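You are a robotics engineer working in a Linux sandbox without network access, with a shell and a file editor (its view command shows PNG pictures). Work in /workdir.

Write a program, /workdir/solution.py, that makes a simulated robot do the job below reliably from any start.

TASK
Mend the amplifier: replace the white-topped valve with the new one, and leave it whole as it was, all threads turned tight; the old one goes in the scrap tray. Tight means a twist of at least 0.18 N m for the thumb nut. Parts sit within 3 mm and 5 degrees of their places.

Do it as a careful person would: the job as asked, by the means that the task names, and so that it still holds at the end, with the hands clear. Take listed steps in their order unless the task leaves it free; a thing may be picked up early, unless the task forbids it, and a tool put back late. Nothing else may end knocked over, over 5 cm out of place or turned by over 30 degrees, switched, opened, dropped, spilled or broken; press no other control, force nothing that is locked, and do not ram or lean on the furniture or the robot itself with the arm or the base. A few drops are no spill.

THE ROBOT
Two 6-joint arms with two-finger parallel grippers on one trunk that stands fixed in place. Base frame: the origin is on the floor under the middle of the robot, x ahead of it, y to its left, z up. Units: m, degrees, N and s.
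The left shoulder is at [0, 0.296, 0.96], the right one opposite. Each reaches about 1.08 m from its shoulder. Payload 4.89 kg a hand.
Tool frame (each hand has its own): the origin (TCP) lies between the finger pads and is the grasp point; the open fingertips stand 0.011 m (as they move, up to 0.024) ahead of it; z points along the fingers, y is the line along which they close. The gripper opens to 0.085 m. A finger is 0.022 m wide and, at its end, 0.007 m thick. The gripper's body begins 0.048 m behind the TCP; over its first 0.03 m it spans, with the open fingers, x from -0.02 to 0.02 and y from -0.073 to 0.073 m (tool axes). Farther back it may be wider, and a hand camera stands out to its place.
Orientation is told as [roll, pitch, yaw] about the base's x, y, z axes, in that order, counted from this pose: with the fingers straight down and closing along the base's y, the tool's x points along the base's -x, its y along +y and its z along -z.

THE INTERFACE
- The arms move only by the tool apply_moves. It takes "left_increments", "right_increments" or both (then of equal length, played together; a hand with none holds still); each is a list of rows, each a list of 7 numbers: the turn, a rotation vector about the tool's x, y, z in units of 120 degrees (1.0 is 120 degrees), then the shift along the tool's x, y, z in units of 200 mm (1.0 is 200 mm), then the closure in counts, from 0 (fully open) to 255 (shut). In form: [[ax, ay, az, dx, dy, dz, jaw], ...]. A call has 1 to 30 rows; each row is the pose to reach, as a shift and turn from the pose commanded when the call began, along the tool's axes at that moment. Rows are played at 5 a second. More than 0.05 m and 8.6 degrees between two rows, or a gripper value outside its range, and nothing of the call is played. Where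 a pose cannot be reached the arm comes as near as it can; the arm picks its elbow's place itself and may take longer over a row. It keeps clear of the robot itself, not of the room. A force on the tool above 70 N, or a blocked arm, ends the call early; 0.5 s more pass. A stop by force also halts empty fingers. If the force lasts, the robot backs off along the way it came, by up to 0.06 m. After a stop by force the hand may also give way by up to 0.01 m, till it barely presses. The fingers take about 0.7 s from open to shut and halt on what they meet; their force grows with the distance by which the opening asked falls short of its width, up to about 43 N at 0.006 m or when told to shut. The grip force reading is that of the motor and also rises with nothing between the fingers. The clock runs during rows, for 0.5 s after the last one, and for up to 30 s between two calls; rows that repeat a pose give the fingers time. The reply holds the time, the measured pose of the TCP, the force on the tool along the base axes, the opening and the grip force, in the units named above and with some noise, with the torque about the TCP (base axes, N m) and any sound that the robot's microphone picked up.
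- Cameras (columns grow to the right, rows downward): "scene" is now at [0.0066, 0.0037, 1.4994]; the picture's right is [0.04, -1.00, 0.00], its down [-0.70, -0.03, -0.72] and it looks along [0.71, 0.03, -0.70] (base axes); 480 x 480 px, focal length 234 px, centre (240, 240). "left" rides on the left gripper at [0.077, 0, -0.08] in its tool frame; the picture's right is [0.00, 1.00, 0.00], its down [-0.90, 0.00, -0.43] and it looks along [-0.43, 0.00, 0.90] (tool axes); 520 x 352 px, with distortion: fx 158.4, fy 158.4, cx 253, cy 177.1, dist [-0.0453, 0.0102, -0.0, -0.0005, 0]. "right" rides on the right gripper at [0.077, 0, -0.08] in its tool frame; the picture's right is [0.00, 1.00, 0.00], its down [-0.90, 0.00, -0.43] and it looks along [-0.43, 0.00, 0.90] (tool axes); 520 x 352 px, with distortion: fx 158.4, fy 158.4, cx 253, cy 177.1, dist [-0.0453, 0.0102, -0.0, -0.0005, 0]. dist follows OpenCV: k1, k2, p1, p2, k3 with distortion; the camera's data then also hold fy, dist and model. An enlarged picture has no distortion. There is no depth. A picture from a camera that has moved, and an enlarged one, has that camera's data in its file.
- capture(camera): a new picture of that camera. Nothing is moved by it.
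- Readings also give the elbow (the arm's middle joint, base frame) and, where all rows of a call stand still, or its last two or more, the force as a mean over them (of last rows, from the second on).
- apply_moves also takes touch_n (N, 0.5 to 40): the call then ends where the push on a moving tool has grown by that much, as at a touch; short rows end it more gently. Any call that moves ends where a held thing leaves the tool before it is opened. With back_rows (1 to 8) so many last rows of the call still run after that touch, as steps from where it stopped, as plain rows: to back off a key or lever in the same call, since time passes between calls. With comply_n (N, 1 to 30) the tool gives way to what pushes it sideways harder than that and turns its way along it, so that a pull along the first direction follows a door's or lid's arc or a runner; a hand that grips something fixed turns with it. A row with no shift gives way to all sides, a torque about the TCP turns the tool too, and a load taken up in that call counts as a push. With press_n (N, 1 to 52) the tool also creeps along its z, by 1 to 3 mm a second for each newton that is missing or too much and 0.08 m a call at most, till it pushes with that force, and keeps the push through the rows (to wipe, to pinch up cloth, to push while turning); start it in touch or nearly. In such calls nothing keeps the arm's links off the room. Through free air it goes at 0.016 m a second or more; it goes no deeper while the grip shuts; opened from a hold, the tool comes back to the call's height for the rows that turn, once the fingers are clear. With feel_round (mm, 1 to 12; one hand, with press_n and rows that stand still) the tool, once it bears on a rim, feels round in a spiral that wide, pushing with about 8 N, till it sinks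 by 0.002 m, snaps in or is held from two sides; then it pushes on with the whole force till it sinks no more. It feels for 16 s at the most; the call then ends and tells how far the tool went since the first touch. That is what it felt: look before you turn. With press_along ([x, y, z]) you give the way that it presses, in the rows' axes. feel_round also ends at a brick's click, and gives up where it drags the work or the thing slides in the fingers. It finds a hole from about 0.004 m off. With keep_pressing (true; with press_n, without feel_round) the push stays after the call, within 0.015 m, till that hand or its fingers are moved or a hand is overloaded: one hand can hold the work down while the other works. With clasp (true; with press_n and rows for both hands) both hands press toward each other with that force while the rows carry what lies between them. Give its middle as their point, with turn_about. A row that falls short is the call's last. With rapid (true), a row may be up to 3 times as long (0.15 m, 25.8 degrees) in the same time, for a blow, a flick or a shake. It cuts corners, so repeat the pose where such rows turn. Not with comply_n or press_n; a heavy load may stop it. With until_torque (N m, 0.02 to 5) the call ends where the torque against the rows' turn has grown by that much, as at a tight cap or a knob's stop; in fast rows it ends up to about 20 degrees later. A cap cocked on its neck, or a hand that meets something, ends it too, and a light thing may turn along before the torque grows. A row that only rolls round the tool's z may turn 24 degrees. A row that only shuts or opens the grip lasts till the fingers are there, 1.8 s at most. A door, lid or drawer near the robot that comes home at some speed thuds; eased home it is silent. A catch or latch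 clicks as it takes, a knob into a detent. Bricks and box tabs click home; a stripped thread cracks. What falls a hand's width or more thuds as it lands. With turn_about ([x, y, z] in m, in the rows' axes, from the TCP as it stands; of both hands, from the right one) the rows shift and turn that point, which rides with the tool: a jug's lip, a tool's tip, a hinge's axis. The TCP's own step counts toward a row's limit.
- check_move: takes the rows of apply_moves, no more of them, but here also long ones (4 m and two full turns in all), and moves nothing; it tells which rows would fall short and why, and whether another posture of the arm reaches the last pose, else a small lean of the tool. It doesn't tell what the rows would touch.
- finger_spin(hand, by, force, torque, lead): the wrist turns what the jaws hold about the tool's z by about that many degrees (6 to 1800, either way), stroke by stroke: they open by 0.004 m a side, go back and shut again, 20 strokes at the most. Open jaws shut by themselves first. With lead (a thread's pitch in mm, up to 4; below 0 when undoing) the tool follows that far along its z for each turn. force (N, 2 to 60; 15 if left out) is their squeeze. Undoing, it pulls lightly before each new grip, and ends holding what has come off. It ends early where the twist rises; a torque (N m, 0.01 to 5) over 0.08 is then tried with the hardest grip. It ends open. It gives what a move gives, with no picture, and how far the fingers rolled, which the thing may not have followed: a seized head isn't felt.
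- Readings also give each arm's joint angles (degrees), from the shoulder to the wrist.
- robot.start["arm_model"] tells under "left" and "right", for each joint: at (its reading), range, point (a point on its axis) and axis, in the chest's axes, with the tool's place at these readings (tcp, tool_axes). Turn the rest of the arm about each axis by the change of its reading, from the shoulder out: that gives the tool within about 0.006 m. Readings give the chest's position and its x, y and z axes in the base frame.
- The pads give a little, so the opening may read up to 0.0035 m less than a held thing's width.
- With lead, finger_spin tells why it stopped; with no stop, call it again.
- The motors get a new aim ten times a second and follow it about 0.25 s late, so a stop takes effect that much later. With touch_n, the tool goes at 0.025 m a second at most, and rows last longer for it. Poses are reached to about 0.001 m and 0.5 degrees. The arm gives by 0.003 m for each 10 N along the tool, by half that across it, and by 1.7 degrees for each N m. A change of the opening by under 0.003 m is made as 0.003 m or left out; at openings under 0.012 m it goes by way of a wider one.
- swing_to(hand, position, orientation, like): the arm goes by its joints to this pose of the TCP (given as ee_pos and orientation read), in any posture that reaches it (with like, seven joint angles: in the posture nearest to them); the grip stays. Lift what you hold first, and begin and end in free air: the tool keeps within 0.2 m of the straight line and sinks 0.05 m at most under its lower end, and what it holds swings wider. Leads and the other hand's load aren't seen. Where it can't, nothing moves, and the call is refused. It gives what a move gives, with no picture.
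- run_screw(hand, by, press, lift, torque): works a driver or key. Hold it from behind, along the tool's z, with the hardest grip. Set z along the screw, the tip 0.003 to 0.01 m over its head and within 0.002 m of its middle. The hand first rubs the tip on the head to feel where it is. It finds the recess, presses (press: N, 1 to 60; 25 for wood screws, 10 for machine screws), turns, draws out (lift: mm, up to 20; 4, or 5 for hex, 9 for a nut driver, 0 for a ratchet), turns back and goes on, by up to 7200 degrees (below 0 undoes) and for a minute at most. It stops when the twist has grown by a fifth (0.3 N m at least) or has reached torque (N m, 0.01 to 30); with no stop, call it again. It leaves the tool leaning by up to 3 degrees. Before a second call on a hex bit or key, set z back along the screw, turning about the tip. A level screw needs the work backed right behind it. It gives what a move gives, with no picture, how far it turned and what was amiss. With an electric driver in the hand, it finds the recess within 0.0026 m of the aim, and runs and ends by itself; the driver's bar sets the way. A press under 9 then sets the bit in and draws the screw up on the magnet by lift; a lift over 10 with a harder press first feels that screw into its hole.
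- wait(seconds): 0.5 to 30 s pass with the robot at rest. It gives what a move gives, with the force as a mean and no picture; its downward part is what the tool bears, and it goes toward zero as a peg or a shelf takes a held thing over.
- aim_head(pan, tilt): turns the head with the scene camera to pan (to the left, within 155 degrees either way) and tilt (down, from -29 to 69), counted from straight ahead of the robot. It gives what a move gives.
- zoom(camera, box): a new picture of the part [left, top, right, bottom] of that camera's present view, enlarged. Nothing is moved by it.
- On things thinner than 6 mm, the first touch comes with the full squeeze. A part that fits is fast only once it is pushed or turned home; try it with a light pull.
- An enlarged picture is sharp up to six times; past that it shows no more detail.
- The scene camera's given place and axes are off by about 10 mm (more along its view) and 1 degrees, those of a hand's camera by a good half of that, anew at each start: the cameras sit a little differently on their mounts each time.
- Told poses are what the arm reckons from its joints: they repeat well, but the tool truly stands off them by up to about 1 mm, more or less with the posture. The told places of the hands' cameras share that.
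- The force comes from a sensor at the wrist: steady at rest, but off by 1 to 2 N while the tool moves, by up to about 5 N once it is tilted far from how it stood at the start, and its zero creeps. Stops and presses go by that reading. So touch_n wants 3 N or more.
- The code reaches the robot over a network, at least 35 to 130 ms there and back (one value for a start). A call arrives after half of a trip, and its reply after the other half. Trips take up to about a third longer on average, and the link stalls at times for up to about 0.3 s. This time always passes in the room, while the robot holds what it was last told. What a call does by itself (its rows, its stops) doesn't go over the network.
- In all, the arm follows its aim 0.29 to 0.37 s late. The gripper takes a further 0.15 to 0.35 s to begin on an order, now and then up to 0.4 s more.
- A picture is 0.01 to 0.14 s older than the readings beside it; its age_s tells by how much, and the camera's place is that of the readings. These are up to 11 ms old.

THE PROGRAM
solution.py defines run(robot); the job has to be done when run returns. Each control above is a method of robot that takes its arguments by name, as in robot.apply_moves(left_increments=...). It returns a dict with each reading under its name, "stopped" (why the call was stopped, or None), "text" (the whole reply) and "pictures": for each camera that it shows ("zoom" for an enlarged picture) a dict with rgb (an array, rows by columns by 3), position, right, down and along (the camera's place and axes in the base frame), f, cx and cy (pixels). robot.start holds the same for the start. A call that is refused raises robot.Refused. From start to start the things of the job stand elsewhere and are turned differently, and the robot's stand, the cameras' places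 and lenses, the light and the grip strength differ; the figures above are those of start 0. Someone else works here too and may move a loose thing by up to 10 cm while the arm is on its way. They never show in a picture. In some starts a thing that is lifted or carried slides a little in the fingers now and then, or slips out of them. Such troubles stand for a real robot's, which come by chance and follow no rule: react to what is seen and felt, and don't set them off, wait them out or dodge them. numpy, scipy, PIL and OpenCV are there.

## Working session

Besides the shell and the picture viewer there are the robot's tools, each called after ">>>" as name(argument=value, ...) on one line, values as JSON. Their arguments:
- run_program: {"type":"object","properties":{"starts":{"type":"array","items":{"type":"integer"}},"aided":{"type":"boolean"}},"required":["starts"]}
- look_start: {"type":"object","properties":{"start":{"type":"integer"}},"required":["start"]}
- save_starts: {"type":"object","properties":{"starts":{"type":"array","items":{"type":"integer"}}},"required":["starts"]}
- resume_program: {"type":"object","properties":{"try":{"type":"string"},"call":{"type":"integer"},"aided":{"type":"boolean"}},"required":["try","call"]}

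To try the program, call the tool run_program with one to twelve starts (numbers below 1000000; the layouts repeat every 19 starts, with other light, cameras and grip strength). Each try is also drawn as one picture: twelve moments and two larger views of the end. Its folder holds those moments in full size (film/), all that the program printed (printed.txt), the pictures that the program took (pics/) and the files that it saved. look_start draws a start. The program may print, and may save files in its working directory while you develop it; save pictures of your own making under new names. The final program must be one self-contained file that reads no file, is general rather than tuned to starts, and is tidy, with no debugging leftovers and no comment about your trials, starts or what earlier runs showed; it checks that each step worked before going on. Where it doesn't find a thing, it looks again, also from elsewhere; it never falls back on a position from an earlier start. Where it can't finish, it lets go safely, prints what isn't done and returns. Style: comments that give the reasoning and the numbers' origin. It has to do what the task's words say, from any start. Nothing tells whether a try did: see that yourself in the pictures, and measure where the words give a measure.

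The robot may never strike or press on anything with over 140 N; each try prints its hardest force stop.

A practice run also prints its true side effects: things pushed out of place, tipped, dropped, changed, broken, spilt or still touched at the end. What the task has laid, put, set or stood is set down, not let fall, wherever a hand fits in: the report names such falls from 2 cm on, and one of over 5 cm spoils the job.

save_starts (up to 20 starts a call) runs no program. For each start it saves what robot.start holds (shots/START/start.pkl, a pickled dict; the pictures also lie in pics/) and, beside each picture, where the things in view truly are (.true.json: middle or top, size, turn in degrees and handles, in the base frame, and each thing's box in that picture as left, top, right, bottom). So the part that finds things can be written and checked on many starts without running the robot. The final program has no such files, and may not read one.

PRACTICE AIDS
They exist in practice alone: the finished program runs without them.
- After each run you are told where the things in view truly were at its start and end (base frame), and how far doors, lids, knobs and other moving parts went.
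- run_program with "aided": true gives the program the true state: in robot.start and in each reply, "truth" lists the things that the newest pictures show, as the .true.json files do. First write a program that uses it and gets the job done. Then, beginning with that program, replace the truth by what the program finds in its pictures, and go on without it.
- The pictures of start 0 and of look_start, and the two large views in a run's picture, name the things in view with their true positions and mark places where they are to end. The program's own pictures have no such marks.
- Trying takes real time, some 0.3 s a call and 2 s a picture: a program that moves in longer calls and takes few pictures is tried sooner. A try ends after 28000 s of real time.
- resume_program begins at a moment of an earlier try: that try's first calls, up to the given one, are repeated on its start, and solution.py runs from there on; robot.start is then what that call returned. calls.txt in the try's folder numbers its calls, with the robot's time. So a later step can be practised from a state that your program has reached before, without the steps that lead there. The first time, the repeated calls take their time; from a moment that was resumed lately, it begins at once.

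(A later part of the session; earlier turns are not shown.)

View /workdir/v/a.png

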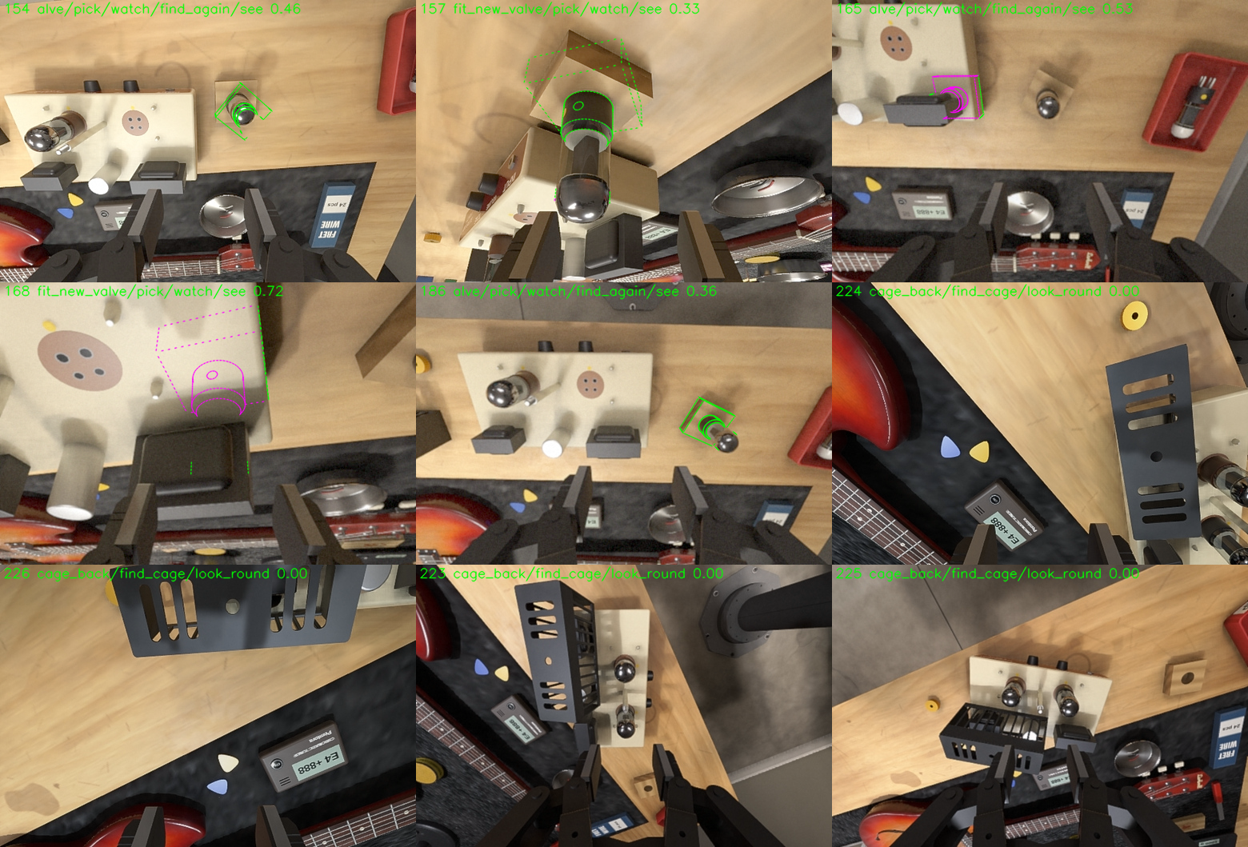

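```bash
cd /workdir && ls && wc -l src/*.py && cat src/a_base.py src/b_shapes.py src/c_things.py
```

```text
aided1.py
build.py
dev.py
dump.py
ed.py
ex1.py
ex2.py
ex3.py
ex4.py
ex5.py
ex6.py
ex7.py
ex8.py
ex9.py
exa.py
exb.py
inj.py
lib0.py
lib1.py
mock.py
mont.py
off.py
ortho.py
p1.py
pics
reach.py
runs
shots
show.py
solution.py
src
start0
summ.py
t1.py
t2.py
t3.py
t4.py
t5.py
t6.py
t7.py
v
   80 src/a_base.py
  149 src/b_shapes.py
  124 src/c_things.py
  274 src/d_vision.py
  250 src/e_arms.py
  902 src/f_job.py
 1779 total
from collections import namedtuple
from contextlib import suppress
from copy import copy

import cv2
import numpy as np
from scipy.spatial.transform import Rotation

MM = 0.001
UP = np.array([0.0, 0.0, 1.0])
SURE = 0.4                                  # match score: true poses reach 0.5 to 0.9, chance ones about 0.3
FITS = 0.55                                 # share of edges that fit: 0.7 to 0.9 if true, 0.45 by chance
TOOL_DOWN = np.diag([-1.0, 1.0, -1.0])      # tool axes at orientation [0, 0, 0]


# ---------------------------------------------------------------- geometry

def turn(vector):
    """Rotation matrix of a rotation vector (radians)."""
    return cv2.Rodrigues(np.asarray(vector, float))[0]


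def turn_of(matrix):
    """Rotation vector (radians) of a rotation matrix."""
    return Rotation.from_matrix(matrix).as_rotvec()


def heading(yaw):
    return np.array([np.cos(np.radians(yaw)), np.sin(np.radians(yaw)), 0.0])


def bearing(vector):
    return np.degrees(np.arctan2(vector[1], vector[0]))


def wrap(angle, period=360):
    return (angle + period / 2) % period - period / 2


def span(a, b):
    """Distance between two points as seen from above."""
    return float(np.hypot(a[0] - b[0], a[1] - b[1]))


class Frame:
    """A rigid pose: axes R (as columns) and origin p."""

    def __init__(self, R, p):
        self.R, self.p = np.array(R, float), np.array(p, float)

    @staticmethod
    def standing(p, yaw):
        return Frame(turn(UP * np.radians(yaw)), p)

    def __call__(self, points):
        return np.asarray(points) @ self.R.T + self.p

    def __matmul__(self, other):
        return Frame(self.R @ other.R, self(other.p))

    @property
    def inverse(self):
        return Frame(self.R.T, -self.R.T @ self.p)

    @property
    def yaw(self):
        return bearing(self.R[:, 0])

    @property
    def tilt(self):
        return np.degrees(np.arccos(np.clip(self.R[2, 2], -1, 1)))

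    def moved(self, shift=(0, 0, 0), rotation=(0, 0, 0)):
        """Shifted and turned about its own origin, both told in base axes."""
        return Frame(turn(rotation) @ self.R, self.p + shift)


def tipped(angle, point):
    """The pose that tips a thing forward (degrees, about y) and brings its point to the origin."""
    return Frame(turn((0, np.radians(angle), 0)), (0, 0, 0)) @ Frame(np.eye(3), -point)


# ---------------------------------------------------------------- shapes

class Shape:
    """What a thing looks like: solids (to hide what is behind them), edges
    and coloured surface points.  It is described in mm and kept in m."""

    def __init__(self, pitch, grain=4, period=360):
        self.pitch = pitch                  # spacing of the edge points, mm
        self.grain = grain * MM             # the coarsest step with which a search still finds it
        self.period = period                # it looks the same when turned by this much (0: round)
        self.sure = SURE                    # the match score from which it counts as seen
        self.solids = []                    # (low corner, high corner, is an upright cylinder)
        self.rods = np.zeros((0, 4))        # points on cylinders' axes, with the radius
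        self.lines = np.zeros((0, 6))       # edge points, with the tangent
        self.spots = np.zeros((0, 6))       # surface points, with the colour

    def edge(self, *corners):
        for a, b in zip(corners, corners[1:]):
            a, b = np.array(a, float), np.array(b, float)
            length = np.linalg.norm(b - a)
            n = max(1, round(length / self.pitch))
            points = a + (np.arange(n)[:, None] + 0.5) / n * (b - a)
            self.lines = np.r_[self.lines, np.c_[points * MM, np.tile((b - a) / length, (n, 1))]]
        return self

    def ring(self, centre, radius, start=0, end=360, axes=((1, 0, 0), (0, 1, 0))):
        n = max(round((end - start) / 30), round(np.radians(end - start) * radius / self.pitch))
        u, v = np.array(axes, float)
        a = np.radians(start + (end - start) * (np.arange(n)[:, None] + 0.5) / n)
        points = centre + radius * (u * np.cos(a) + v * np.sin(a))
        self.lines = np.r_[self.lines, np.c_[points * MM, v * np.cos(a) - u * np.sin(a)]]
        return self

    def outline(self, x0, x1, y0, y1, z, corner=0):
        """A level rectangle, without its rounded corners."""
        for x in (x0, x1):
            self.edge((x, y0 + corner, z), (x, y1 - corner, z))
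        for y in (y0, y1):
            self.edge((x0 + corner, y, z), (x1 - corner, y, z))
        return self

    def block(self, x0, x1, y0, y1, z0, z1, edges=True):
        self.solids.append((np.array([x0, y0, z0]) * MM, np.array([x1, y1, z1]) * MM, False))
        if edges:
            self.outline(x0, x1, y0, y1, z0, 2).outline(x0, x1, y0, y1, z1, 2)
            for x in (x0, x1):
                for y in (y0, y1):
                    self.edge((x, y, z0), (x, y, z1))
        return self

    def rod(self, x, y, radius, z0, z1, edges=True):
        """An upright cylinder; its two outlines depend on where it is seen from."""
        lo, hi = np.array([x - radius, y - radius, z0]), np.array([x + radius, y + radius, z1])
        self.solids.append((lo * MM, hi * MM, True))
        if edges:
            n = max(2, round((z1 - z0) / self.pitch))
            heights = z0 + (z1 - z0) * (np.arange(n) + 0.5) / n
            self.rods = np.r_[self.rods, np.array([[x, y, z, radius] for z in heights]) * MM]
        return self

    def paint(self, colour, xs, ys, zs):
        points = np.stack(np.meshgrid(xs, ys, zs), -1).reshape(-1, 3)
        self.spots = np.r_[self.spots, np.c_[points * MM, np.tile(colour, (len(points), 1))]]
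        return self

    def paint_round(self, colour, x, y, radius, zs, n=12):
        for a in np.arange(n) * 2 * np.pi / n:
            self.paint(colour, [x + radius * np.cos(a)], [y + radius * np.sin(a)], zs)
        return self

    def add(self, other, offset=(0, 0, 0)):
        offset = np.array(offset) * MM
        self.solids += [(lo + offset, hi + offset, rounded) for lo, hi, rounded in other.solids]
        for name in ("rods", "lines", "spots"):
            rows = getattr(other, name)
            setattr(self, name, np.r_[getattr(self, name), np.c_[rows[:, :3] + offset, rows[:, 3:]]])
        return self

    def plain(self):
        """Without colours: for a thing in the hand's shade, before an unknown background."""
        self.spots = self.spots[:0]
        return self

    @property
    def bounds(self):
        return np.min([s[0] for s in self.solids], 0), np.max([s[1] for s in self.solids], 0)

    @property
    def middle(self):
        return np.mean(self.bounds, 0)

    @property
    def radius(self):
        return np.linalg.norm(np.subtract(*self.bounds)) / 2

    def resting(self, point, yaw, roll=0, pitch=0):
        """The pose, turned by these degrees, with the middle over a point and the lowest corner level with it."""
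        axes = Rotation.from_euler("yxz", (roll, pitch, yaw), degrees=True).as_matrix()
        rise = np.abs(axes[2]) @ (self.bounds[1] - self.middle)
        return Frame(axes, point + rise * UP - axes @ self.middle)

    def distance(self, points):
        """How far the nearest of the points stays from the solids (each taken as a box)."""
        return min(np.linalg.norm(np.maximum(np.maximum(lo - points, points - hi), 0), axis=1).min()
                   for lo, hi, _ in self.solids)

    def edges(self, eye):
        """Points and tangents of all edges, for an eye given in the shape's frame."""
        parts, axis, radius = [self.lines], self.rods[:, :3], self.rods[:, 3:]
        dx, dy = (eye - axis).T[:2]
        half = np.arccos(np.minimum(radius[:, 0] / np.hypot(dx, dy), 1))
        for a in (np.arctan2(dy, dx) - half, np.arctan2(dy, dx) + half):
            points = axis + radius * np.c_[np.cos(a), np.sin(a), 0 * a]
            parts.append(np.c_[points, np.tile(UP, (len(a), 1))][half > 0.8])    # none when seen end on
        rows = np.vstack(parts)
        return rows[:, :3], rows[:, 3:]

    def hides(self, eye, points):
        """Which points lie behind a solid.  The solids are taken 0.3 mm small,
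        so that they do not hide their own surface."""
        lo, hi, rounded = (np.array(column) for column in zip(*self.solids))
        lo, hi, rays = lo + 0.3 * MM - eye, hi - 0.3 * MM - eye, (points - eye + 1e-12).T
        enter, leave = 0, 1
        for k in range(3):
            a, b = lo[:, k:k + 1] / rays[k], hi[:, k:k + 1] / rays[k]
            enter, leave = np.maximum(enter, np.minimum(a, b)), np.minimum(leave, np.maximum(a, b))
        axis, radius = (lo + hi)[rounded, :2] / 2, (hi - lo)[rounded, :1] / 2
        a, b = rays[0] ** 2 + rays[1] ** 2, axis @ rays[:2]
        root = np.sqrt(np.maximum(b * b - a * ((axis ** 2).sum(1, keepdims=True) - radius ** 2), 0))
        enter[rounded], leave[rounded] = np.maximum(enter[rounded], (b - root) / a), np.minimum(leave[rounded], (b + root) / a)
        return (enter < leave).any(0)


def fingertip(gap):
    """How far the fingertips stand ahead of the TCP at an opening (found by touch)."""
    return float(np.interp(gap, [0.026, 0.035, 0.058, 0.085], [0.0247, 0.0241, 0.020, 0.0117]))


def gripper_shape(gap):
    """The pads, links and body, a little oversize: what the hand hides from its camera."""
    shape, half, tip = Shape(10), gap / 2 / MM, fingertip(gap) / MM
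    for side in (-1, 1):
        for inner, outer, x, z0, z1 in ((half - 0.5, half + 11, 13, tip - 45, tip + 2),
                                        (half + 5, half + 19, 13, tip - 45, tip - 12),
                                        (half + 3, 80, 21, -90, tip - 30)):
            shape.block(-x, x, *sorted((side * inner, side * outer)), z0, z1, edges=False)
    return shape.block(-40, 40, -50, 50, -120, -55, edges=False)


# ---------------------------------------------------------------- the things
# Sizes were measured on calibrated pictures.  Every shape has its origin in the middle of
# its foot, x away from the person who faces it and z up.  Colours are as a lamp lights them.

WOOD, CREAM, GREY, BLACK = (205, 160, 100), (205, 195, 160), (62, 62, 60), (35, 33, 30)
PANEL, RED, BRASS, KNURL = (90, 38, 22), (140, 32, 30), (225, 180, 60), (150, 100, 15)
YELLOW, WHITE = (190, 150, 20), (190, 180, 165)
FACING_FRONT = ((0, 1, 0), (0, 0, 1))       # the plane of a ring on a front wall

CHASSIS_TOP, POST_TOP = 0.055, 0.152        # over the bench
CAGE_WIDTH, CAGE_LENGTH, CAGE_HEIGHT = 0.056, 0.156, 0.086
BAR_PITCH, BAR_WIDTH, BARS_MIDDLE = 0.01433, 0.003, 0.036      # the grids in its long walls
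NUT_WIDTH, NUT_HEIGHT, KNURL_HEIGHT = 0.026, 0.014, 0.010
KNURL_MIDDLE = np.array([0, 0, 0.009])     # over the foot of the nut's collar
GLASS_WIDTH, VALVE_HEIGHT, PIN_LENGTH = 0.030, 0.092, 0.014
SOCKET_Y = 0.043                            # the sockets lie this far left and right of the post
HOLDER_TOP, TRAY_FLOOR = 0.022, 0.004


def nut_shape(ground=None):
    """A knurled disc on a narrower collar."""
    shape = Shape(2, grain=4, period=0).rod(0, 0, 13, 4, 14).rod(0, 0, 7, 0, 4)
    for z, radius in ((14, 13), (14, 3.2), (4, 13), (4, 7), (0, 7), (0, 3.2)):
        shape.ring((0, 0, z), radius)
    shape.paint_round(BRASS, 0, 0, 8, [14]).paint_round(KNURL, 0, 0, 13, [7, 11])
    return shape.paint_round(ground, 0, 0, 22, [0], 20) if ground else shape


def cage_shape(ground=None):
    shape = Shape(4, grain=8, period=180).block(-28, 28, -78, 78, 0, 86, edges=False).outline(-28, 28, -78, 78, 86, 4)
    for y in (-57, -43, -29, 29, 43, 57):   # the slots in the top
        shape.edge((-14, y - 4, 86), (14, y - 4, 86)).edge((-14, y + 4, 86), (14, y + 4, 86))
        shape.ring((14, y, 86), 4, -60, 60).ring((-14, y, 86), 4, 120, 240)
    for side in (-1, 1):
        shape.edge((28 * side, -76, 0), (28 * side, 76, 0)).edge((-26, 78 * side, 0), (26, 78 * side, 0))
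        shape.edge((28 * side, -78, 2), (28 * side, -78, 84)).edge((28 * side, 78, 2), (28 * side, 78, 84))
        shape.paint(GREY, [23 * side], np.linspace(-70, 70, 8), [86]).paint(GREY, [0], [18 * side, 70 * side], [86])
        shape.paint(BLACK, [28 * side], np.linspace(-70, 70, 8), [4, 74])
        shape.paint(BLACK, [-15, 15], [78 * side], [15, 45, 75])
        if ground:
            shape.paint(ground, [42 * side, 85 * side], np.linspace(-80, 80, 7), [0])
            shape.paint(ground, [-25, 0, 25], [92 * side, 110 * side], [0])
    return shape


def fallen_cage_shape(grids=False):
    """The grids tell its top from its rim when it lies on its side, but are too fine for a coarse search."""
    shape = cage_shape().plain()
    shape.period, shape.sure = 360, 0.3     # many of its edges are dark on dark
    for x in (-28, 28) * grids:
        shape.edge((x, -76, 10), (x, 76, 10)).edge((x, -76, 62), (x, 76, 62))
        for y in (np.arange(10) - 4.5) * BAR_PITCH / MM:
            shape.edge((x, y - 1.5, 10), (x, y - 1.5, 62)).edge((x, y + 1.5, 10), (x, y + 1.5, 62))
    return shape


def valve_base():
    """Base, key dot and the lower mica disc; heights count from the pins' tips."""
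    shape = Shape(2, grain=4).rod(0, 0, 16, 14.5, 36).ring((0, 0, 14.5), 16).ring((0, 0, 36), 16)
    shape.ring((-16.3, 0, 26), 3, axes=FACING_FRONT).paint(YELLOW, [-16.2], [-1, 1], [25, 27])
    shape.paint_round(BLACK, 0, 0, 16, [18, 33], 16)
    return shape.rod(0, 0, 13, 36, 88, edges=False).ring((0, 0, 41), 13.2)


def valve_shape(cap=BLACK):
    shape = valve_base().rod(0, 0, 15, 74, 82).paint_round(cap, 0, 0, 15, [79], 16)
    for y in (-6, 6):                       # the two fat pins are in front, under the dot
        shape.rod(-5.5, y, 2, 3, 14).ring((-5.5, y, 2), 1.9, 200, 340, FACING_FRONT)
    return shape.paint_round(BLACK, 0, 0, 13, [50, 60])


def holder_shape():
    shape = Shape(4, grain=4).block(-30, 30, -30, 30, 0, 22)
    return shape.paint_round(WOOD, 0, 0, 25, [22], 20).paint_round(WOOD, 0, 0, 50, [0], 12)


def tray_shape():
    shape = Shape(5, grain=10, period=180).outline(-67.5, 67.5, -50, 50, 30, 6).outline(-66, 66, -49, 49, 1, 8)
    shape.block(-66, 66, -49, 49, 0, 4, edges=False).paint(RED, np.linspace(-50, 50, 6), [-33, -11, 11, 33], [4])
    for side in (-1, 1):
        shape.block(*sorted((64.5 * side, 67.5 * side)), -50, 50, 0, 30, edges=False)
        shape.block(-67.5, 67.5, *sorted((47 * side, 50 * side)), 0, 30, edges=False)
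        shape.paint(RED, np.linspace(-55, 55, 6), [47 * side, 50 * side], [18]).paint(RED, [64.5 * side], [-30, 0, 30], [18])
        shape.paint(WOOD, np.linspace(-60, 60, 7), [66 * side], [0]).paint(WOOD, [84 * side], [-40, -13, 13, 40], [0])
    return shape


def chassis_shape():
    """The amplifier without valves, cage and nut; its origin lies under the post."""
    shape = Shape(5, grain=10).block(-40, 95, -124, 124, 8, 55, edges=False)
    shape.outline(-39.6, 94.4, -123.8, 123.8, 53.5, 6)
    shape.edge((-40.3, -116, 50.5), (-40.3, 116, 50.5)).edge((-40.3, -116, 12), (-40.3, 116, 12))
    shape.block(62.5, 84, 40, 110, 55, 104.5).block(62.5, 84, -110, -59, 55, 94.5)      # transformers
    shape.rod(73.5, -5, 13, 55, 99.5).ring((73.5, -5, 99.5), 13)                        # capacitor
    shape.rod(0, 0, 4, 55, 140).rod(0, 0, 3, 140, 152, edges=False)                     # post
    for y in (-20, 35):
        shape.block(-54, -40, y - 10, y + 10, 18, 38, edges=False)                      # knobs
    sockets = Shape(2.5)
    for y in (-43, 43):
        sockets.ring((0, y, 55.2), 18.5).ring((-21.2, y, 55), 2.4)
        for side in (-1, 1):
            sockets.ring((-5.5, y + 6 * side, 55.2), 2.7).ring((6, y + 5.6 * side, 55.2), 2.2)
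    shape.paint(CREAM, [-25, 0, 25, 48], [-112, -95, 95, 112], [55]).paint(CREAM, [-34], np.linspace(-70, 70, 6), [55])
    shape.paint(PANEL, [-40], [-110, -60, -45, 5, 60, 75, 110], [20, 33]).paint(GREY, [73], [55, 75, 95], [104.5])
    shape.paint(WOOD, [-75], np.linspace(-110, 110, 8), [0]).paint(WOOD, [-30, 10, 50], [-145, 145], [0])
    return shape.add(sockets)


def amplifier_shape(valves=(-1, 1), cage=False, nut=False):
    shape = chassis_shape()
    for side in valves:
        shape.add(valve_base(), (0, side * SOCKET_Y / MM, (CHASSIS_TOP - PIN_LENGTH) / MM))
    if cage:
        shape.add(cage_shape(), (0, 0, CHASSIS_TOP / MM))
    if nut:
        shape.add(nut_shape(), (0, 0, (CHASSIS_TOP + CAGE_HEIGHT) / MM))
    return shape


def spare_shape():
    """The new valve as it stands in its holder."""
    return holder_shape().add(valve_shape(), (0, 0, (HOLDER_TOP - PIN_LENGTH) / MM))
```

```bash
cd /workdir && cat src/d_vision.py
```

```text
# ---------------------------------------------------------------- vision

Fit = namedtuple("Fit", "pose quality support")
Match = namedtuple("Match", "score pose")


def tones(rgb):
    """Brightness and two colour contrasts, as logarithms: another light or colour
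    cast then only adds a constant.  Shade upsets the first, so it weighs less."""
    r, g, b = np.moveaxis(np.log(np.asarray(rgb, np.float32) + 20), -1, 0)
    return np.stack([(r + g + b) / 3, 2.5 * (r - g), 2.5 * (g - b)], -1)


def sample(image, pixels, outside=cv2.BORDER_REPLICATE):
    return cv2.remap(image, np.ascontiguousarray(pixels, np.float32), None, cv2.INTER_LINEAR, borderMode=outside)


class View:
    """An undistorted picture, its camera, and what stands in front of that camera."""

    def __init__(self, picture, mount, screens=()):
        self.rgb = np.asarray(picture["rgb"], np.float32)
        self.f, self.centre = picture["f"], np.array([picture["cx"], picture["cy"]]) - 0.5
        axes = np.array([picture["right"], picture["down"], picture["along"]]).T
        self.told = Frame(Rotation.from_matrix(axes).as_matrix(), picture["position"])
        self.mount = mount                  # the camera's own error: shift and turn, shared by its views
        self.screens = list(screens)        # (shape, pose) of things that may be in the way
        self.size = np.array(self.rgb.shape[1::-1])
        self.smooth = cv2.GaussianBlur(self.rgb, (0, 0), 1.0)
        self.maps = {}

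    @property
    def camera(self):
        return self.told @ Frame(turn(self.mount[3:]), self.mount[:3])

    def pixels(self, local):
        return self.centre + self.f * local[..., :2] / np.maximum(local[..., 2:], 1e-3)

    def project(self, points):
        return self.pixels(self.camera.inverse(points))

    def within(self, pixels):
        return ((pixels > 3) & (pixels < self.size - 4)).all(-1)

    def unscreened(self, points):
        eye, clear = self.camera.p, np.ones(len(points), bool)
        for shape, pose in self.screens:
            clear &= ~shape.hides(pose.inverse(eye), pose.inverse(points))
        return clear

    def shows(self, points):
        return self.within(self.project(points)) & self.unscreened(points)

    def colours(self, points):
        return sample(self.smooth, self.project(points)[None])[0]

    def is_dark(self, points):
        """Black paint shows under 0.45 of the picture's brightest parts, wood and cream 0.7 or more."""
        return np.percentile(self.colours(points)[:, 0], 30) < 0.56 * np.percentile(self.smooth[..., 0], 95)

    def brass(self):
        """How much each pixel looks like brass (0 to 1): its yellow exceeds its red by 0.8 or
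        more, where wood's does by 0.55 at most.  The gleaming stripes of a knurl are filled in."""
        _, red, yellow = np.moveaxis(tones(self.smooth), -1, 0)
        mask = np.clip((yellow - red - 0.65) / 0.25, 0, 1) * (red < 0.57 * yellow)     # redder is orange paint
        return cv2.morphologyEx(mask, cv2.MORPH_CLOSE, cv2.getStructuringElement(cv2.MORPH_ELLIPSE, (11, 11)))

    def only_brass(self):
        """The same view with brass light and all else dark."""
        view = copy(self)
        view.rgb = view.smooth = np.repeat(60 + 120 * self.brass()[..., None], 3, -1)
        view.maps = {}
        return view

    def votes_for_brass(self, points):
        """1 where a point shows next to brass, -0.5 where it does not, 0 where it is hidden."""
        pixels = np.clip(self.project(points), 0, self.size - 1).astype(int)
        near = cv2.dilate(self.brass(), np.ones((5, 5), np.uint8))
        return self.shows(points) * (1.5 * near[pixels[:, 1], pixels[:, 0]] - 0.5)

    def facing_edges(self, shape, pose, most=None):
        """The edge points that the shape does not itself hide, with their normals in the picture."""
        eye = pose.inverse(self.camera.p)
        points, tangents = shape.edges(eye)
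        if most:
            points, tangents = (rows[::1 + len(rows) // most] for rows in (points, tangents))
        keep = ~shape.hides(eye, points)
        points, tangents = pose(points[keep]), tangents[keep] @ pose.R.T
        along = self.project(points + 1e-4 * tangents) - self.project(points)
        along /= np.linalg.norm(along, axis=1, keepdims=True) + 1e-12
        return points, along[:, ::-1] * [1, -1]

    def facing_spots(self, shape, pose):
        """The surface points that would also be seen from 10 degrees aside: those on a
        wall that is seen edge on would fall on the background at the least error."""
        camera = pose.inverse @ self.camera
        aside = 0.18 * np.linalg.norm(camera.p - shape.middle) * camera.R.T[:2]
        return shape.spots[~np.any([shape.hides(camera.p + d, shape.spots[:, :3]) for d in (*aside, *-aside)], 0)]

    def features(self, blur):
        """Blurred tones, and the edges' direction as (cos, sin) of the doubled angle,
        near 1 in size for any clear edge."""
        blur = float(np.clip(np.round(2 * blur) / 2, 1, 8))
        if blur not in self.maps:
            tone = tones(cv2.GaussianBlur(self.rgb, (0, 0), blur))
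            gy, gx = (2.5 * blur * g for g in np.gradient(tone, axis=(0, 1)))
            xx, yy, xy = (gx * gx).sum(-1), (gy * gy).sum(-1), (gx * gy).sum(-1)
            self.maps[blur] = tone, np.stack([xx - yy, 2 * xy], -1) / (xx + yy + 0.25 ** 2)[..., None]
        return self.maps[blur]

    def edge_offsets(self, points, normals, reach):
        """For each model point: how many pixels along its normal the picture has an edge,
        and how sure that is (0 to 1).  All edges near by vote, the nearer and clearer more."""
        steps = np.arange(-np.ceil(2.5 * reach) - 2, np.ceil(2.5 * reach) + 3)
        grid = self.project(points)[:, None] + steps[:, None] * normals[:, None]
        sideways = (normals[:, ::-1] * [1.5, -1.5])[:, None]
        profile = sum(sample(self.smooth, grid + k * sideways) for k in (-1, 0, 1)) / 3
        slope = np.linalg.norm(profile[:, 2:] - profile[:, :-2], axis=-1) / 2
        before, here, after = slope[:, :-2], slope[:, 1:-1], slope[:, 2:]
        offsets = steps[2:-2] + np.clip((before - after) / (2 * (before - 2 * here + after) - 1e-6), -1, 1)
        contrast = here / (profile[:, 2:-2].mean(-1) + 30)
        clear = np.clip((contrast - 0.02) / 0.08, 0, 1) * ((here >= before) & (here > after))
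        votes = clear * np.exp(-0.5 * (offsets / reach) ** 2)
        total = votes.sum(1)
        return (votes * offsets).sum(1) / (total + 1e-9), total / (total + 0.15)


def peaks(points, votes, apart, most=6):
    """The points with the most votes (over zero), best first and so far apart."""
    points, votes, best = points.reshape(-1, 3), votes.ravel(), []
    while len(best) < most and votes.max() > 0:
        best.append(points[votes.argmax()])
        votes = votes * (np.linalg.norm(points - best[-1], axis=1) > apart)
    return best


def search(view, shape, poses, radius, step):
    """Slide the shape over a level square round each pose.  A place scores up to 1, half for
    edges that run the right way and half for colours that differ as the model's do."""
    ticks = np.arange(-round(radius / step), round(radius / step) + 1) * step
    shifts = np.stack(np.meshgrid(ticks, ticks, [0.0]), -1).reshape(-1, 3)
    camera, matches = view.camera, []
    slid = (shifts @ camera.R).astype(np.float32).T[:, :, None]

    def read(image, points, outside):
        x, y, z = camera.inverse(points).astype(np.float32).T[:, None] + slid
        scale = np.float32(view.f) / np.maximum(z, 1e-3)
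        return cv2.remap(image, x * scale + float(view.centre[0]), y * scale + float(view.centre[1]),
                         cv2.INTER_LINEAR, borderMode=outside)

    for pose in poses:
        tone, direction = view.features(0.6 * step * view.f / np.linalg.norm(pose.p - camera.p))
        points, normals = view.facing_edges(shape, pose, most=300 if radius > 0.02 else None)
        spots = view.facing_spots(shape, pose)
        if radius <= 0.02:                  # in a narrow search it is known what stays out of sight
            keep = view.shows(points)
            points, normals, spots = points[keep], normals[keep], spots[view.shows(pose(spots[:, :3]))]
        if len(points) < 15:
            continue
        doubled = np.c_[normals[:, 0] ** 2 - normals[:, 1] ** 2, 2 * normals.prod(1)].astype(np.float32)
        score = read(direction, points, cv2.BORDER_CONSTANT).reshape(len(shifts), -1) @ doubled.ravel() / len(points)
        model = tones(spots[:, 3:])
        if len(spots) >= 5 and model.std(0).sum() > 0.3:    # colours tell something only where they differ
            seen = read(tone, pose(spots[:, :3]), cv2.BORDER_REPLICATE)
            sums, model = np.ones(len(spots), np.float32) @ seen, (model - model.mean(0)).ravel()
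            seen = seen.reshape(len(shifts), -1)
            spread = np.einsum("gn,gn->g", seen, seen) - (sums ** 2).sum(1) / len(spots)
            score = score / 2 + seen @ model / (spread + model @ model + 0.01)
        else:
            score -= 0.15                   # edges alone match better by chance
        matches.append(Match(float(score.max()), pose.moved(shifts[score.argmax()])))
    return sorted(matches, key=lambda match: -match.score)


def judge(view, shape, pose):
    """The score of one pose."""
    return max([0.0] + [match.score for match in search(view, shape, [pose], 0, 0.001)])


def locate(view, shape, guess, radius, swing):
    """The best pose within radius (m) and swing (degrees about the upright) of a guess:
    a coarse search, a fine one round its best three places, and then the edge fit."""
    def swung(pose, limit, step):
        n = int(np.ceil(limit / step))
        return [pose.moved(rotation=UP * np.radians(k * limit / max(n, 1))) for k in range(-n, n + 1)]

    step, swing = shape.grain, min(swing, shape.period / 2)
    angle = np.degrees(1.5 * step / shape.radius)
    tiles = int(np.ceil(radius / 0.11))     # what a thing shows of itself changes little over 0.1 m
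    ticks = (np.arange(tiles) - (tiles - 1) / 2) * 2 * radius / tiles
    centres = [guess.moved((x, y, 0)) for x in ticks for y in ticks if np.hypot(x, y) <= radius]
    coarse = search(view, shape, [p for c in centres for p in swung(c, swing, angle)], radius / tiles, step)
    leads = []
    for match in coarse:
        if len(leads) < 3 and all(span(match.pose.p, lead.p) > 3 * step for lead in leads):
            leads.append(match.pose)
    results = [Match(0.0, guess)]
    for lead in leads:
        for match in search(view, shape, swung(lead, min(swing, angle), angle / 3), step, step / 4)[:1]:
            pose = fit([view], shape, match.pose, ((0.01, 0.01, 0.001), (0, 0, min(swing, 10)))).pose
            results.append(Match(judge(view, shape, pose), pose))
    return max(results, key=lambda match: match.score)


def resolve(views, shape, guesses, radius, floor, twin, masks=(), detailed=None):
    """The best fit of a thing that may lie any way, but not sunk into the floor (a height).
    Each guess is slid over each view (and over masks made from the views); those that score best,
    at one place in all, are fitted to all.  The twin turns it into a pose with the same outline."""
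    def finish(pose):
        found = fit(views, detailed or shape, pose, (0.002, 5), reach=0.0008)
        sunk = found.pose(shape.middle)[2] < floor + (shape.bounds[1] - shape.middle).min() - 0.005
        return Fit(pose, 0.0, -np.inf) if sunk else found

    fits = [Fit(guesses[0], 0.0, -np.inf)]
    for pictures in filter(None, (views, masks)):
        leads = [[search(view, shape, [guess], radius, shape.grain / 2) for view in pictures] for guess in guesses]
        leads = [[matches[0] for matches in lead] for lead in leads if all(lead)]
        leads.sort(key=lambda lead: span(lead[0].pose.p, lead[-1].pose.p) / (12 * shape.grain) - sum(m.score for m in lead))
        for lead in leads[:15]:
            starts = [match.pose for match in lead]
            pose = fit(pictures, shape, starts[0], (1.5 * shape.grain, 15), starts, reach=shape.grain / 2).pose
            fits += [finish(pose), finish(pose @ twin)]
    return max(fits, key=lambda found: found.support)


def fit(views, shape, pose, freedom, starts=None, calibrate=False, reach=0.002):
    """Lay the shape's edges on those of the pictures (Gauss-Newton with a narrowing window).

    freedom: how far the pose may be off, along (m) and about (degrees) the base axes.
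    With calibrate the camera's place on its mount is found as well; each view then begins at
    its own pose in starts, and may stray by what the arm's reckoning does (0.4 mm, 0.15 deg).
    The quality is the share of the visible edge points that found a picture edge; the
    support is how many more did so than would by chance (45 %)."""
    def weights(shift, angle):
        return 1 / np.maximum(np.r_[np.broadcast_to(shift, 3), np.radians(np.broadcast_to(angle, 3))], 1e-7) ** 2

    prior = np.r_[weights(*freedom), weights((0.004, 0.004, 0.008), 0.6) if calibrate else weights(0, 0),
                  np.tile(weights(0.0004, 0.15) if calibrate else weights(0, 0), len(views))]
    state, first, mount = np.zeros(len(prior)), pose, views[0].mount
    for k, window in enumerate(np.geomspace(reach, 0.0004, 10)):
        normal, right, found = np.diag(prior), -prior * state, []
        for i, view in enumerate(views):
            own = slice(12 + 6 * i, 18 + 6 * i)
            shown = pose.moved(state[own][:3], state[own][3:])
            measured_at = starts[i] if starts and k == 0 else shown
            points, normals = view.facing_edges(shape, measured_at)
            keep = view.shows(points)
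            if keep.sum() < 8:
                continue
            points, normals, camera = points[keep], normals[keep], view.camera
            scale = view.f / np.linalg.norm(points.mean(0) - camera.p)
            offsets, sure = view.edge_offsets(points, normals, np.clip(window * scale, 1.2, 12))
            target = view.project(points) + offsets[:, None] * normals
            points = shown(measured_at.inverse(points))
            local = camera.inverse(points)
            misfit = ((target - view.pixels(local)) * normals).sum(1)
            by_local = np.c_[normals, -(normals * local[:, :2]).sum(1) / local[:, 2]] * view.f / local[:, 2:]
            by_shift = by_local @ camera.R.T
            jacobian = np.zeros((len(points), len(prior)))
            jacobian[:, :6] = jacobian[:, own] = np.c_[by_shift, np.cross(points - pose.p, by_shift)]
            jacobian[:, 6:12] = -np.c_[by_local, np.cross(local, by_local)]
            weighted = jacobian.T * sure * min(1, 60 / len(points))    # neighbours share their errors
            normal, right = normal + weighted @ jacobian, right + weighted @ misfit
            found += sure.tolist()
        if not found:
            return Fit(first, 0.0, -np.inf)
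        change = np.linalg.solve(normal, right)
        state += change
        pose = first.moved(state[:3], state[3:6])
        if calibrate:
            mount += change[6:12]
    return Fit(pose, float(np.mean(found)), sum(found) - 0.45 * len(found))
```

```bash
cd /workdir && cat src/e_arms.py
```

```text
# ---------------------------------------------------------------- the robot

class Trouble(Exception):
    """A step cannot be finished."""


class Slipped(Exception):
    """The thing that was held has left the fingers; the steps catch this and look for it."""


def tool_axes(orientation):
    return Rotation.from_euler("xyz", orientation, degrees=True).as_matrix() @ TOOL_DOWN


def orientation_of(tool):
    return Rotation.from_matrix(tool.R @ TOOL_DOWN).as_euler("xyz", degrees=True)


def hand_at(point, yaw, lean=0, ahead=0):
    """The tool pose that has the point so far ahead of the TCP.  With a lean the
    fingers point down and towards the heading yaw."""
    axes = tool_axes([0, -lean, yaw])
    return Frame(axes, point - ahead * axes[:, 2])


def drawn_back(tool, distance):
    return tool.moved(-distance * tool.R[:, 2])


def at_height(tool, z):
    return tool.moved(UP * (z - tool.p[2]))


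def counts(gap):
    """The closure that gives an opening: 85.3 mm at 0, and 0.336 mm less for each count."""
    return float(np.clip((0.0853 - gap) / 0.000336, 0, 255))


class Rig:
    """The robot's controls with its latest readings, and the head camera."""

    def __init__(self, robot):
        self.robot, self.readings = robot, robot.start
        self.head_picture, self.head_mount = robot.start["pictures"]["scene"], np.zeros(6)
        self.left, self.right = Arm(self, "left"), Arm(self, "right")

    def call(self, name, **arguments):
        try:
            reply = getattr(self.robot, name)(**arguments)
        except self.robot.Refused as refusal:
            raise Trouble(f"{name} was refused: {refusal}") from refusal
        if "left_ee_pos" in reply:
            self.readings = reply
        return reply

    def zoom(self, camera, whole, point, radius):
        """An enlarged picture of a ball round the point; whole tells the camera's present view."""
        local = np.array([whole["right"], whole["down"], whole["along"]]) @ (point - whole["position"])
        size, depth = np.array(whole["rgb"].shape[1::-1]), max(local[2], 0.03)
        centre = np.array([whole["cx"], whole["cy"]]) + whole["f"] * local[:2] / depth
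        half = size / 2 * np.clip(2 * whole["f"] * radius / depth / size[1], 1 / 6, 1)    # sharp up to 6 times
        centre = np.clip(centre, half, size - half)
        box = [int(round(x)) for x in (*(centre - half), *(centre + half))]
        return self.call("zoom", camera=camera, box=box)["pictures"]["zoom"]

    def look(self, point, radius):
        return View(self.zoom("scene", self.head_picture, point, radius), self.head_mount)

    def face(self, point):
        way = point - self.head_picture["position"]
        if way @ self.head_picture["along"] < 0.998 * np.linalg.norm(way):      # more than 4 degrees off
            tilt = np.degrees(np.arctan2(-way[2], np.hypot(*way[:2])))
            self.call("aim_head", pan=float(bearing(way)), tilt=float(np.clip(tilt, 0, 65)))
            self.head_picture = self.call("capture", camera="scene")["pictures"]["scene"]


class Arm:
    """One arm with its gripper and camera.  Moves are checked on the arm's own model
    first, because a pose out of reach is not refused but silently missed."""

    MOVING = [0, 1, 3, 4, 5, 6]             # the third of the seven joint readings is a dummy

    def __init__(self, rig, side):
        self.rig, self.side = rig, side
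        start, model = rig.readings, rig.readings["arm_model"][side]
        chest = Frame(np.array(start["chest axes"]).T, start["chest position"])
        self.first_joints, self.first_tool = np.radians(model["at"])[self.MOVING], self.tool
        self.limits = np.radians(np.array(model["range"])[self.MOVING] + [3, -3])
        self.limits[2, 0] = np.radians(22)  # a straighter elbow hardly moves the tool any more
        self.pivots = chest(np.array(model["point"])[self.MOVING])
        self.axes = np.array(model["axis"])[self.MOVING] @ chest.R.T
        self.axes /= np.linalg.norm(self.axes, axis=1, keepdims=True)
        self.picture, self.mount, self.calibrated = start["pictures"][side], np.zeros(6), False
        self.jaw, self.opening = 0.0, self.gap
        self.load = None                    # the width of what is held

    def reading(self, name):
        return np.array(self.rig.readings[f"{self.side}_{name}"], float)

    @property
    def tool(self):
        return Frame(tool_axes(self.reading("orientation")), self.reading("ee_pos"))

    @property
    def joints(self):
        return np.radians(self.reading("joint angles"))[self.MOVING]

    @property
    def gap(self):
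        return float(self.reading("finger_gap"))

    def look(self, point, radius, screens=()):
        moved = self.tool @ self.first_tool.inverse
        whole = dict(self.picture, position=moved(self.picture["position"]),
                     **{axis: moved.R @ self.picture[axis] for axis in ("right", "down", "along")})
        screens = [(gripper_shape(self.gap), self.tool), *screens]
        return View(self.rig.zoom(self.side, whole, point, radius), self.mount, screens)

    def solve(self, tool, joints, spare=0):
        """Joint angles for a tool pose, near the given ones and so many degrees off the limits; or None."""
        low, high = (self.limits + np.radians([spare, -spare])).T
        for _ in range(25):
            R, t, pivots, axes = np.eye(3), np.zeros(3), [], []
            for pivot, axis, angle in zip(self.pivots, self.axes, joints - self.first_joints):
                pivots.append(R @ pivot + t)
                axes.append(R @ axis)
                step = turn(axis * angle)
                R, t = R @ step, t + R @ (pivot - step @ pivot)
            p = R @ self.first_tool.p + t
            error = np.r_[tool.p - p, 0.3 * turn_of(tool.R @ (R @ self.first_tool.R).T)]
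            if np.abs(error).max() < 5e-4:
                return joints
            jacobian = np.c_[np.cross(axes, p - np.array(pivots)), 0.3 * np.array(axes)].T
            change = np.linalg.solve(jacobian.T @ jacobian + 1e-4 * np.eye(6), jacobian.T @ error)
            joints = np.clip(joints + change / max(1, np.abs(change).max() / 0.4), low, high)
        return None

    def plan(self, targets, step=0.04, angle=8, spare=0):
        """Tool poses, a row apart, in straight lines through the targets; None if out of reach.
        The yaw goes the long way round where the short one would overwind the wrist."""
        poses, joints = [self.tool], self.joints
        for target in targets:
            a = np.r_[poses[-1].p, orientation_of(poses[-1])]
            way = np.r_[target.p, orientation_of(target)] - a
            for way[5] in sorted(wrap(way[5]) + np.array([0, 360, -360]), key=abs):
                n = int(max(1, np.ceil(np.linalg.norm(way[:3]) / step), np.ceil(np.abs(way[3:]).sum() / angle)))
                leg = [Frame(tool_axes(c[3:]), c[:3]) for c in a + way * np.arange(1, n + 1)[:, None] / n]
                reached = joints
                for pose in leg:
                    reached = None if reached is None else self.solve(pose, reached, spare)
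                if reached is not None:
                    break
            else:
                return None
            poses, joints = poses + leg, reached
        return poses[1:]

    def reaches(self, *targets):
        """A quick check in long steps; 2 degrees are spared for the poses between them."""
        return self.plan(targets, 0.15, 25, spare=2) is not None

    def play(self, rows, **options):
        """Rows of (turn in degrees, shift in m) in tool axes.  True if the call was stopped."""
        rows = [[*(np.array(row[:3]) / 120).tolist(), *(np.array(row[3:]) / 0.2).tolist(), self.jaw] for row in rows]
        reply = self.rig.call("apply_moves", **{self.side + "_increments": rows}, **options)
        if self.load and (not self.holds(self.load) or "left the tool" in str(reply["stopped"])):
            self.load = None
            raise Slipped(f"the {self.side} hand lost what it held")
        return bool(reply["stopped"])

    def go(self, *targets, step=0.04, **options):
        """Move through the targets.  True if a touch (touch_n) ended the move.  Rows count from the
        commanded pose, which a load may have parted from the true one: a miss is made up once."""
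        for targets in (targets, targets[-1:]):
            poses = self.plan(targets, step)
            if poses is None:
                raise Trouble(f"the {self.side} arm does not reach {np.round(targets[-1].p, 2)}")
            while poses:
                back, rows = self.tool.inverse, []
                while poses and len(rows) < 30 and (not rows or np.linalg.norm(rows[-1][:3]) < 168):
                    pose = back @ poses.pop(0)
                    rows.append([*np.degrees(turn_of(pose.R)), *pose.p])
                if self.play(rows, **options):
                    if "touch_n" in options:
                        return True
                    raise Trouble(f"the {self.side} arm was stopped: {self.rig.readings['stopped']}")
            miss = np.linalg.norm(self.tool.p - targets[-1].p)
            if miss < 0.004:
                return False
            if abs(self.reading("ft_force")).max() > 10:
                break
        raise Trouble(f"the {self.side} arm fell short of {np.round(targets[-1].p, 2)}")

    def settle(self, target):
        """Poses are met to about 1 mm.  A small move takes out most of that; it asks
        for only 60 % of the miss, because the joints' play adds the rest."""
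        miss = target.p - self.tool.p
        if np.linalg.norm(miss) > 0.0006:
            self.go(Frame(target.R, self.tool.p + 0.6 * miss), step=0.01)

    def lift(self, height, step=0.01, **options):
        return self.go(self.tool.moved(UP * height), step=step, **options)

    def feel_down(self, depth):
        """Lower until something bears the hand or its load.  False if nothing did."""
        return self.lift(-depth, step=0.002, touch_n=3.5)

    def press_down(self, force, rows=10, **options):
        """Push for so many rows, then take the push off again: the arm gives 0.3 mm for each newton."""
        down = self.tool.R.T @ -UP
        self.play([[0] * 6] * rows, press_n=force, press_along=down.tolist(), **options)
        self.play([[0, 0, 0, *(-0.0003 * force * down)]])

    def open(self, gap):
        self.load = None
        if abs(gap - self.gap) > 0.002 or self.reading("gripper_force") > 5:
            self.jaw = counts(gap)
            self.play([[0] * 6])

    def close_on(self, width):
        """Ask for 9 mm less than the width, which gives the full grip force.  True if it is held."""
        self.opening = self.gap
        self.open(width - 0.009)
        self.load = width if self.holds(width) else None
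        return bool(self.load)

    def release(self):
        """Open as far as the fingers were when they closed: that much room is known to be there."""
        self.open(self.opening)

    def holds(self, width):
        return -0.0045 < self.gap - width < 0.003    # the pads give by up to 3.5 mm

    def roll(self, angle, advance=0, step=23.5, **options):
        """Turn about the tool's z (positive does a thread up) while advancing along it."""
        n = int(np.ceil(abs(angle) / step + 1e-6))
        return self.play([[0, 0, angle * k / n, 0, 0, advance * k / n] for k in range(1, n + 1)], **options)

    def tighten(self, torque, pitch):
        """Let the wrist turn what is between the open fingers.  True if it met the torque."""
        reply = self.rig.call("finger_spin", hand=self.side, by=240, torque=torque, lead=pitch / MM)
        self.jaw = counts(self.gap)
        return "torque asked" in str(reply["stopped"])

    def wind(self, wrist):
        """Roll until the last joint stands at this angle, counted like roll."""
        sense = np.sign(self.axes[5] @ self.first_tool.R[:, 2])
        self.roll(wrist - sense * np.degrees(self.joints[5]))
```

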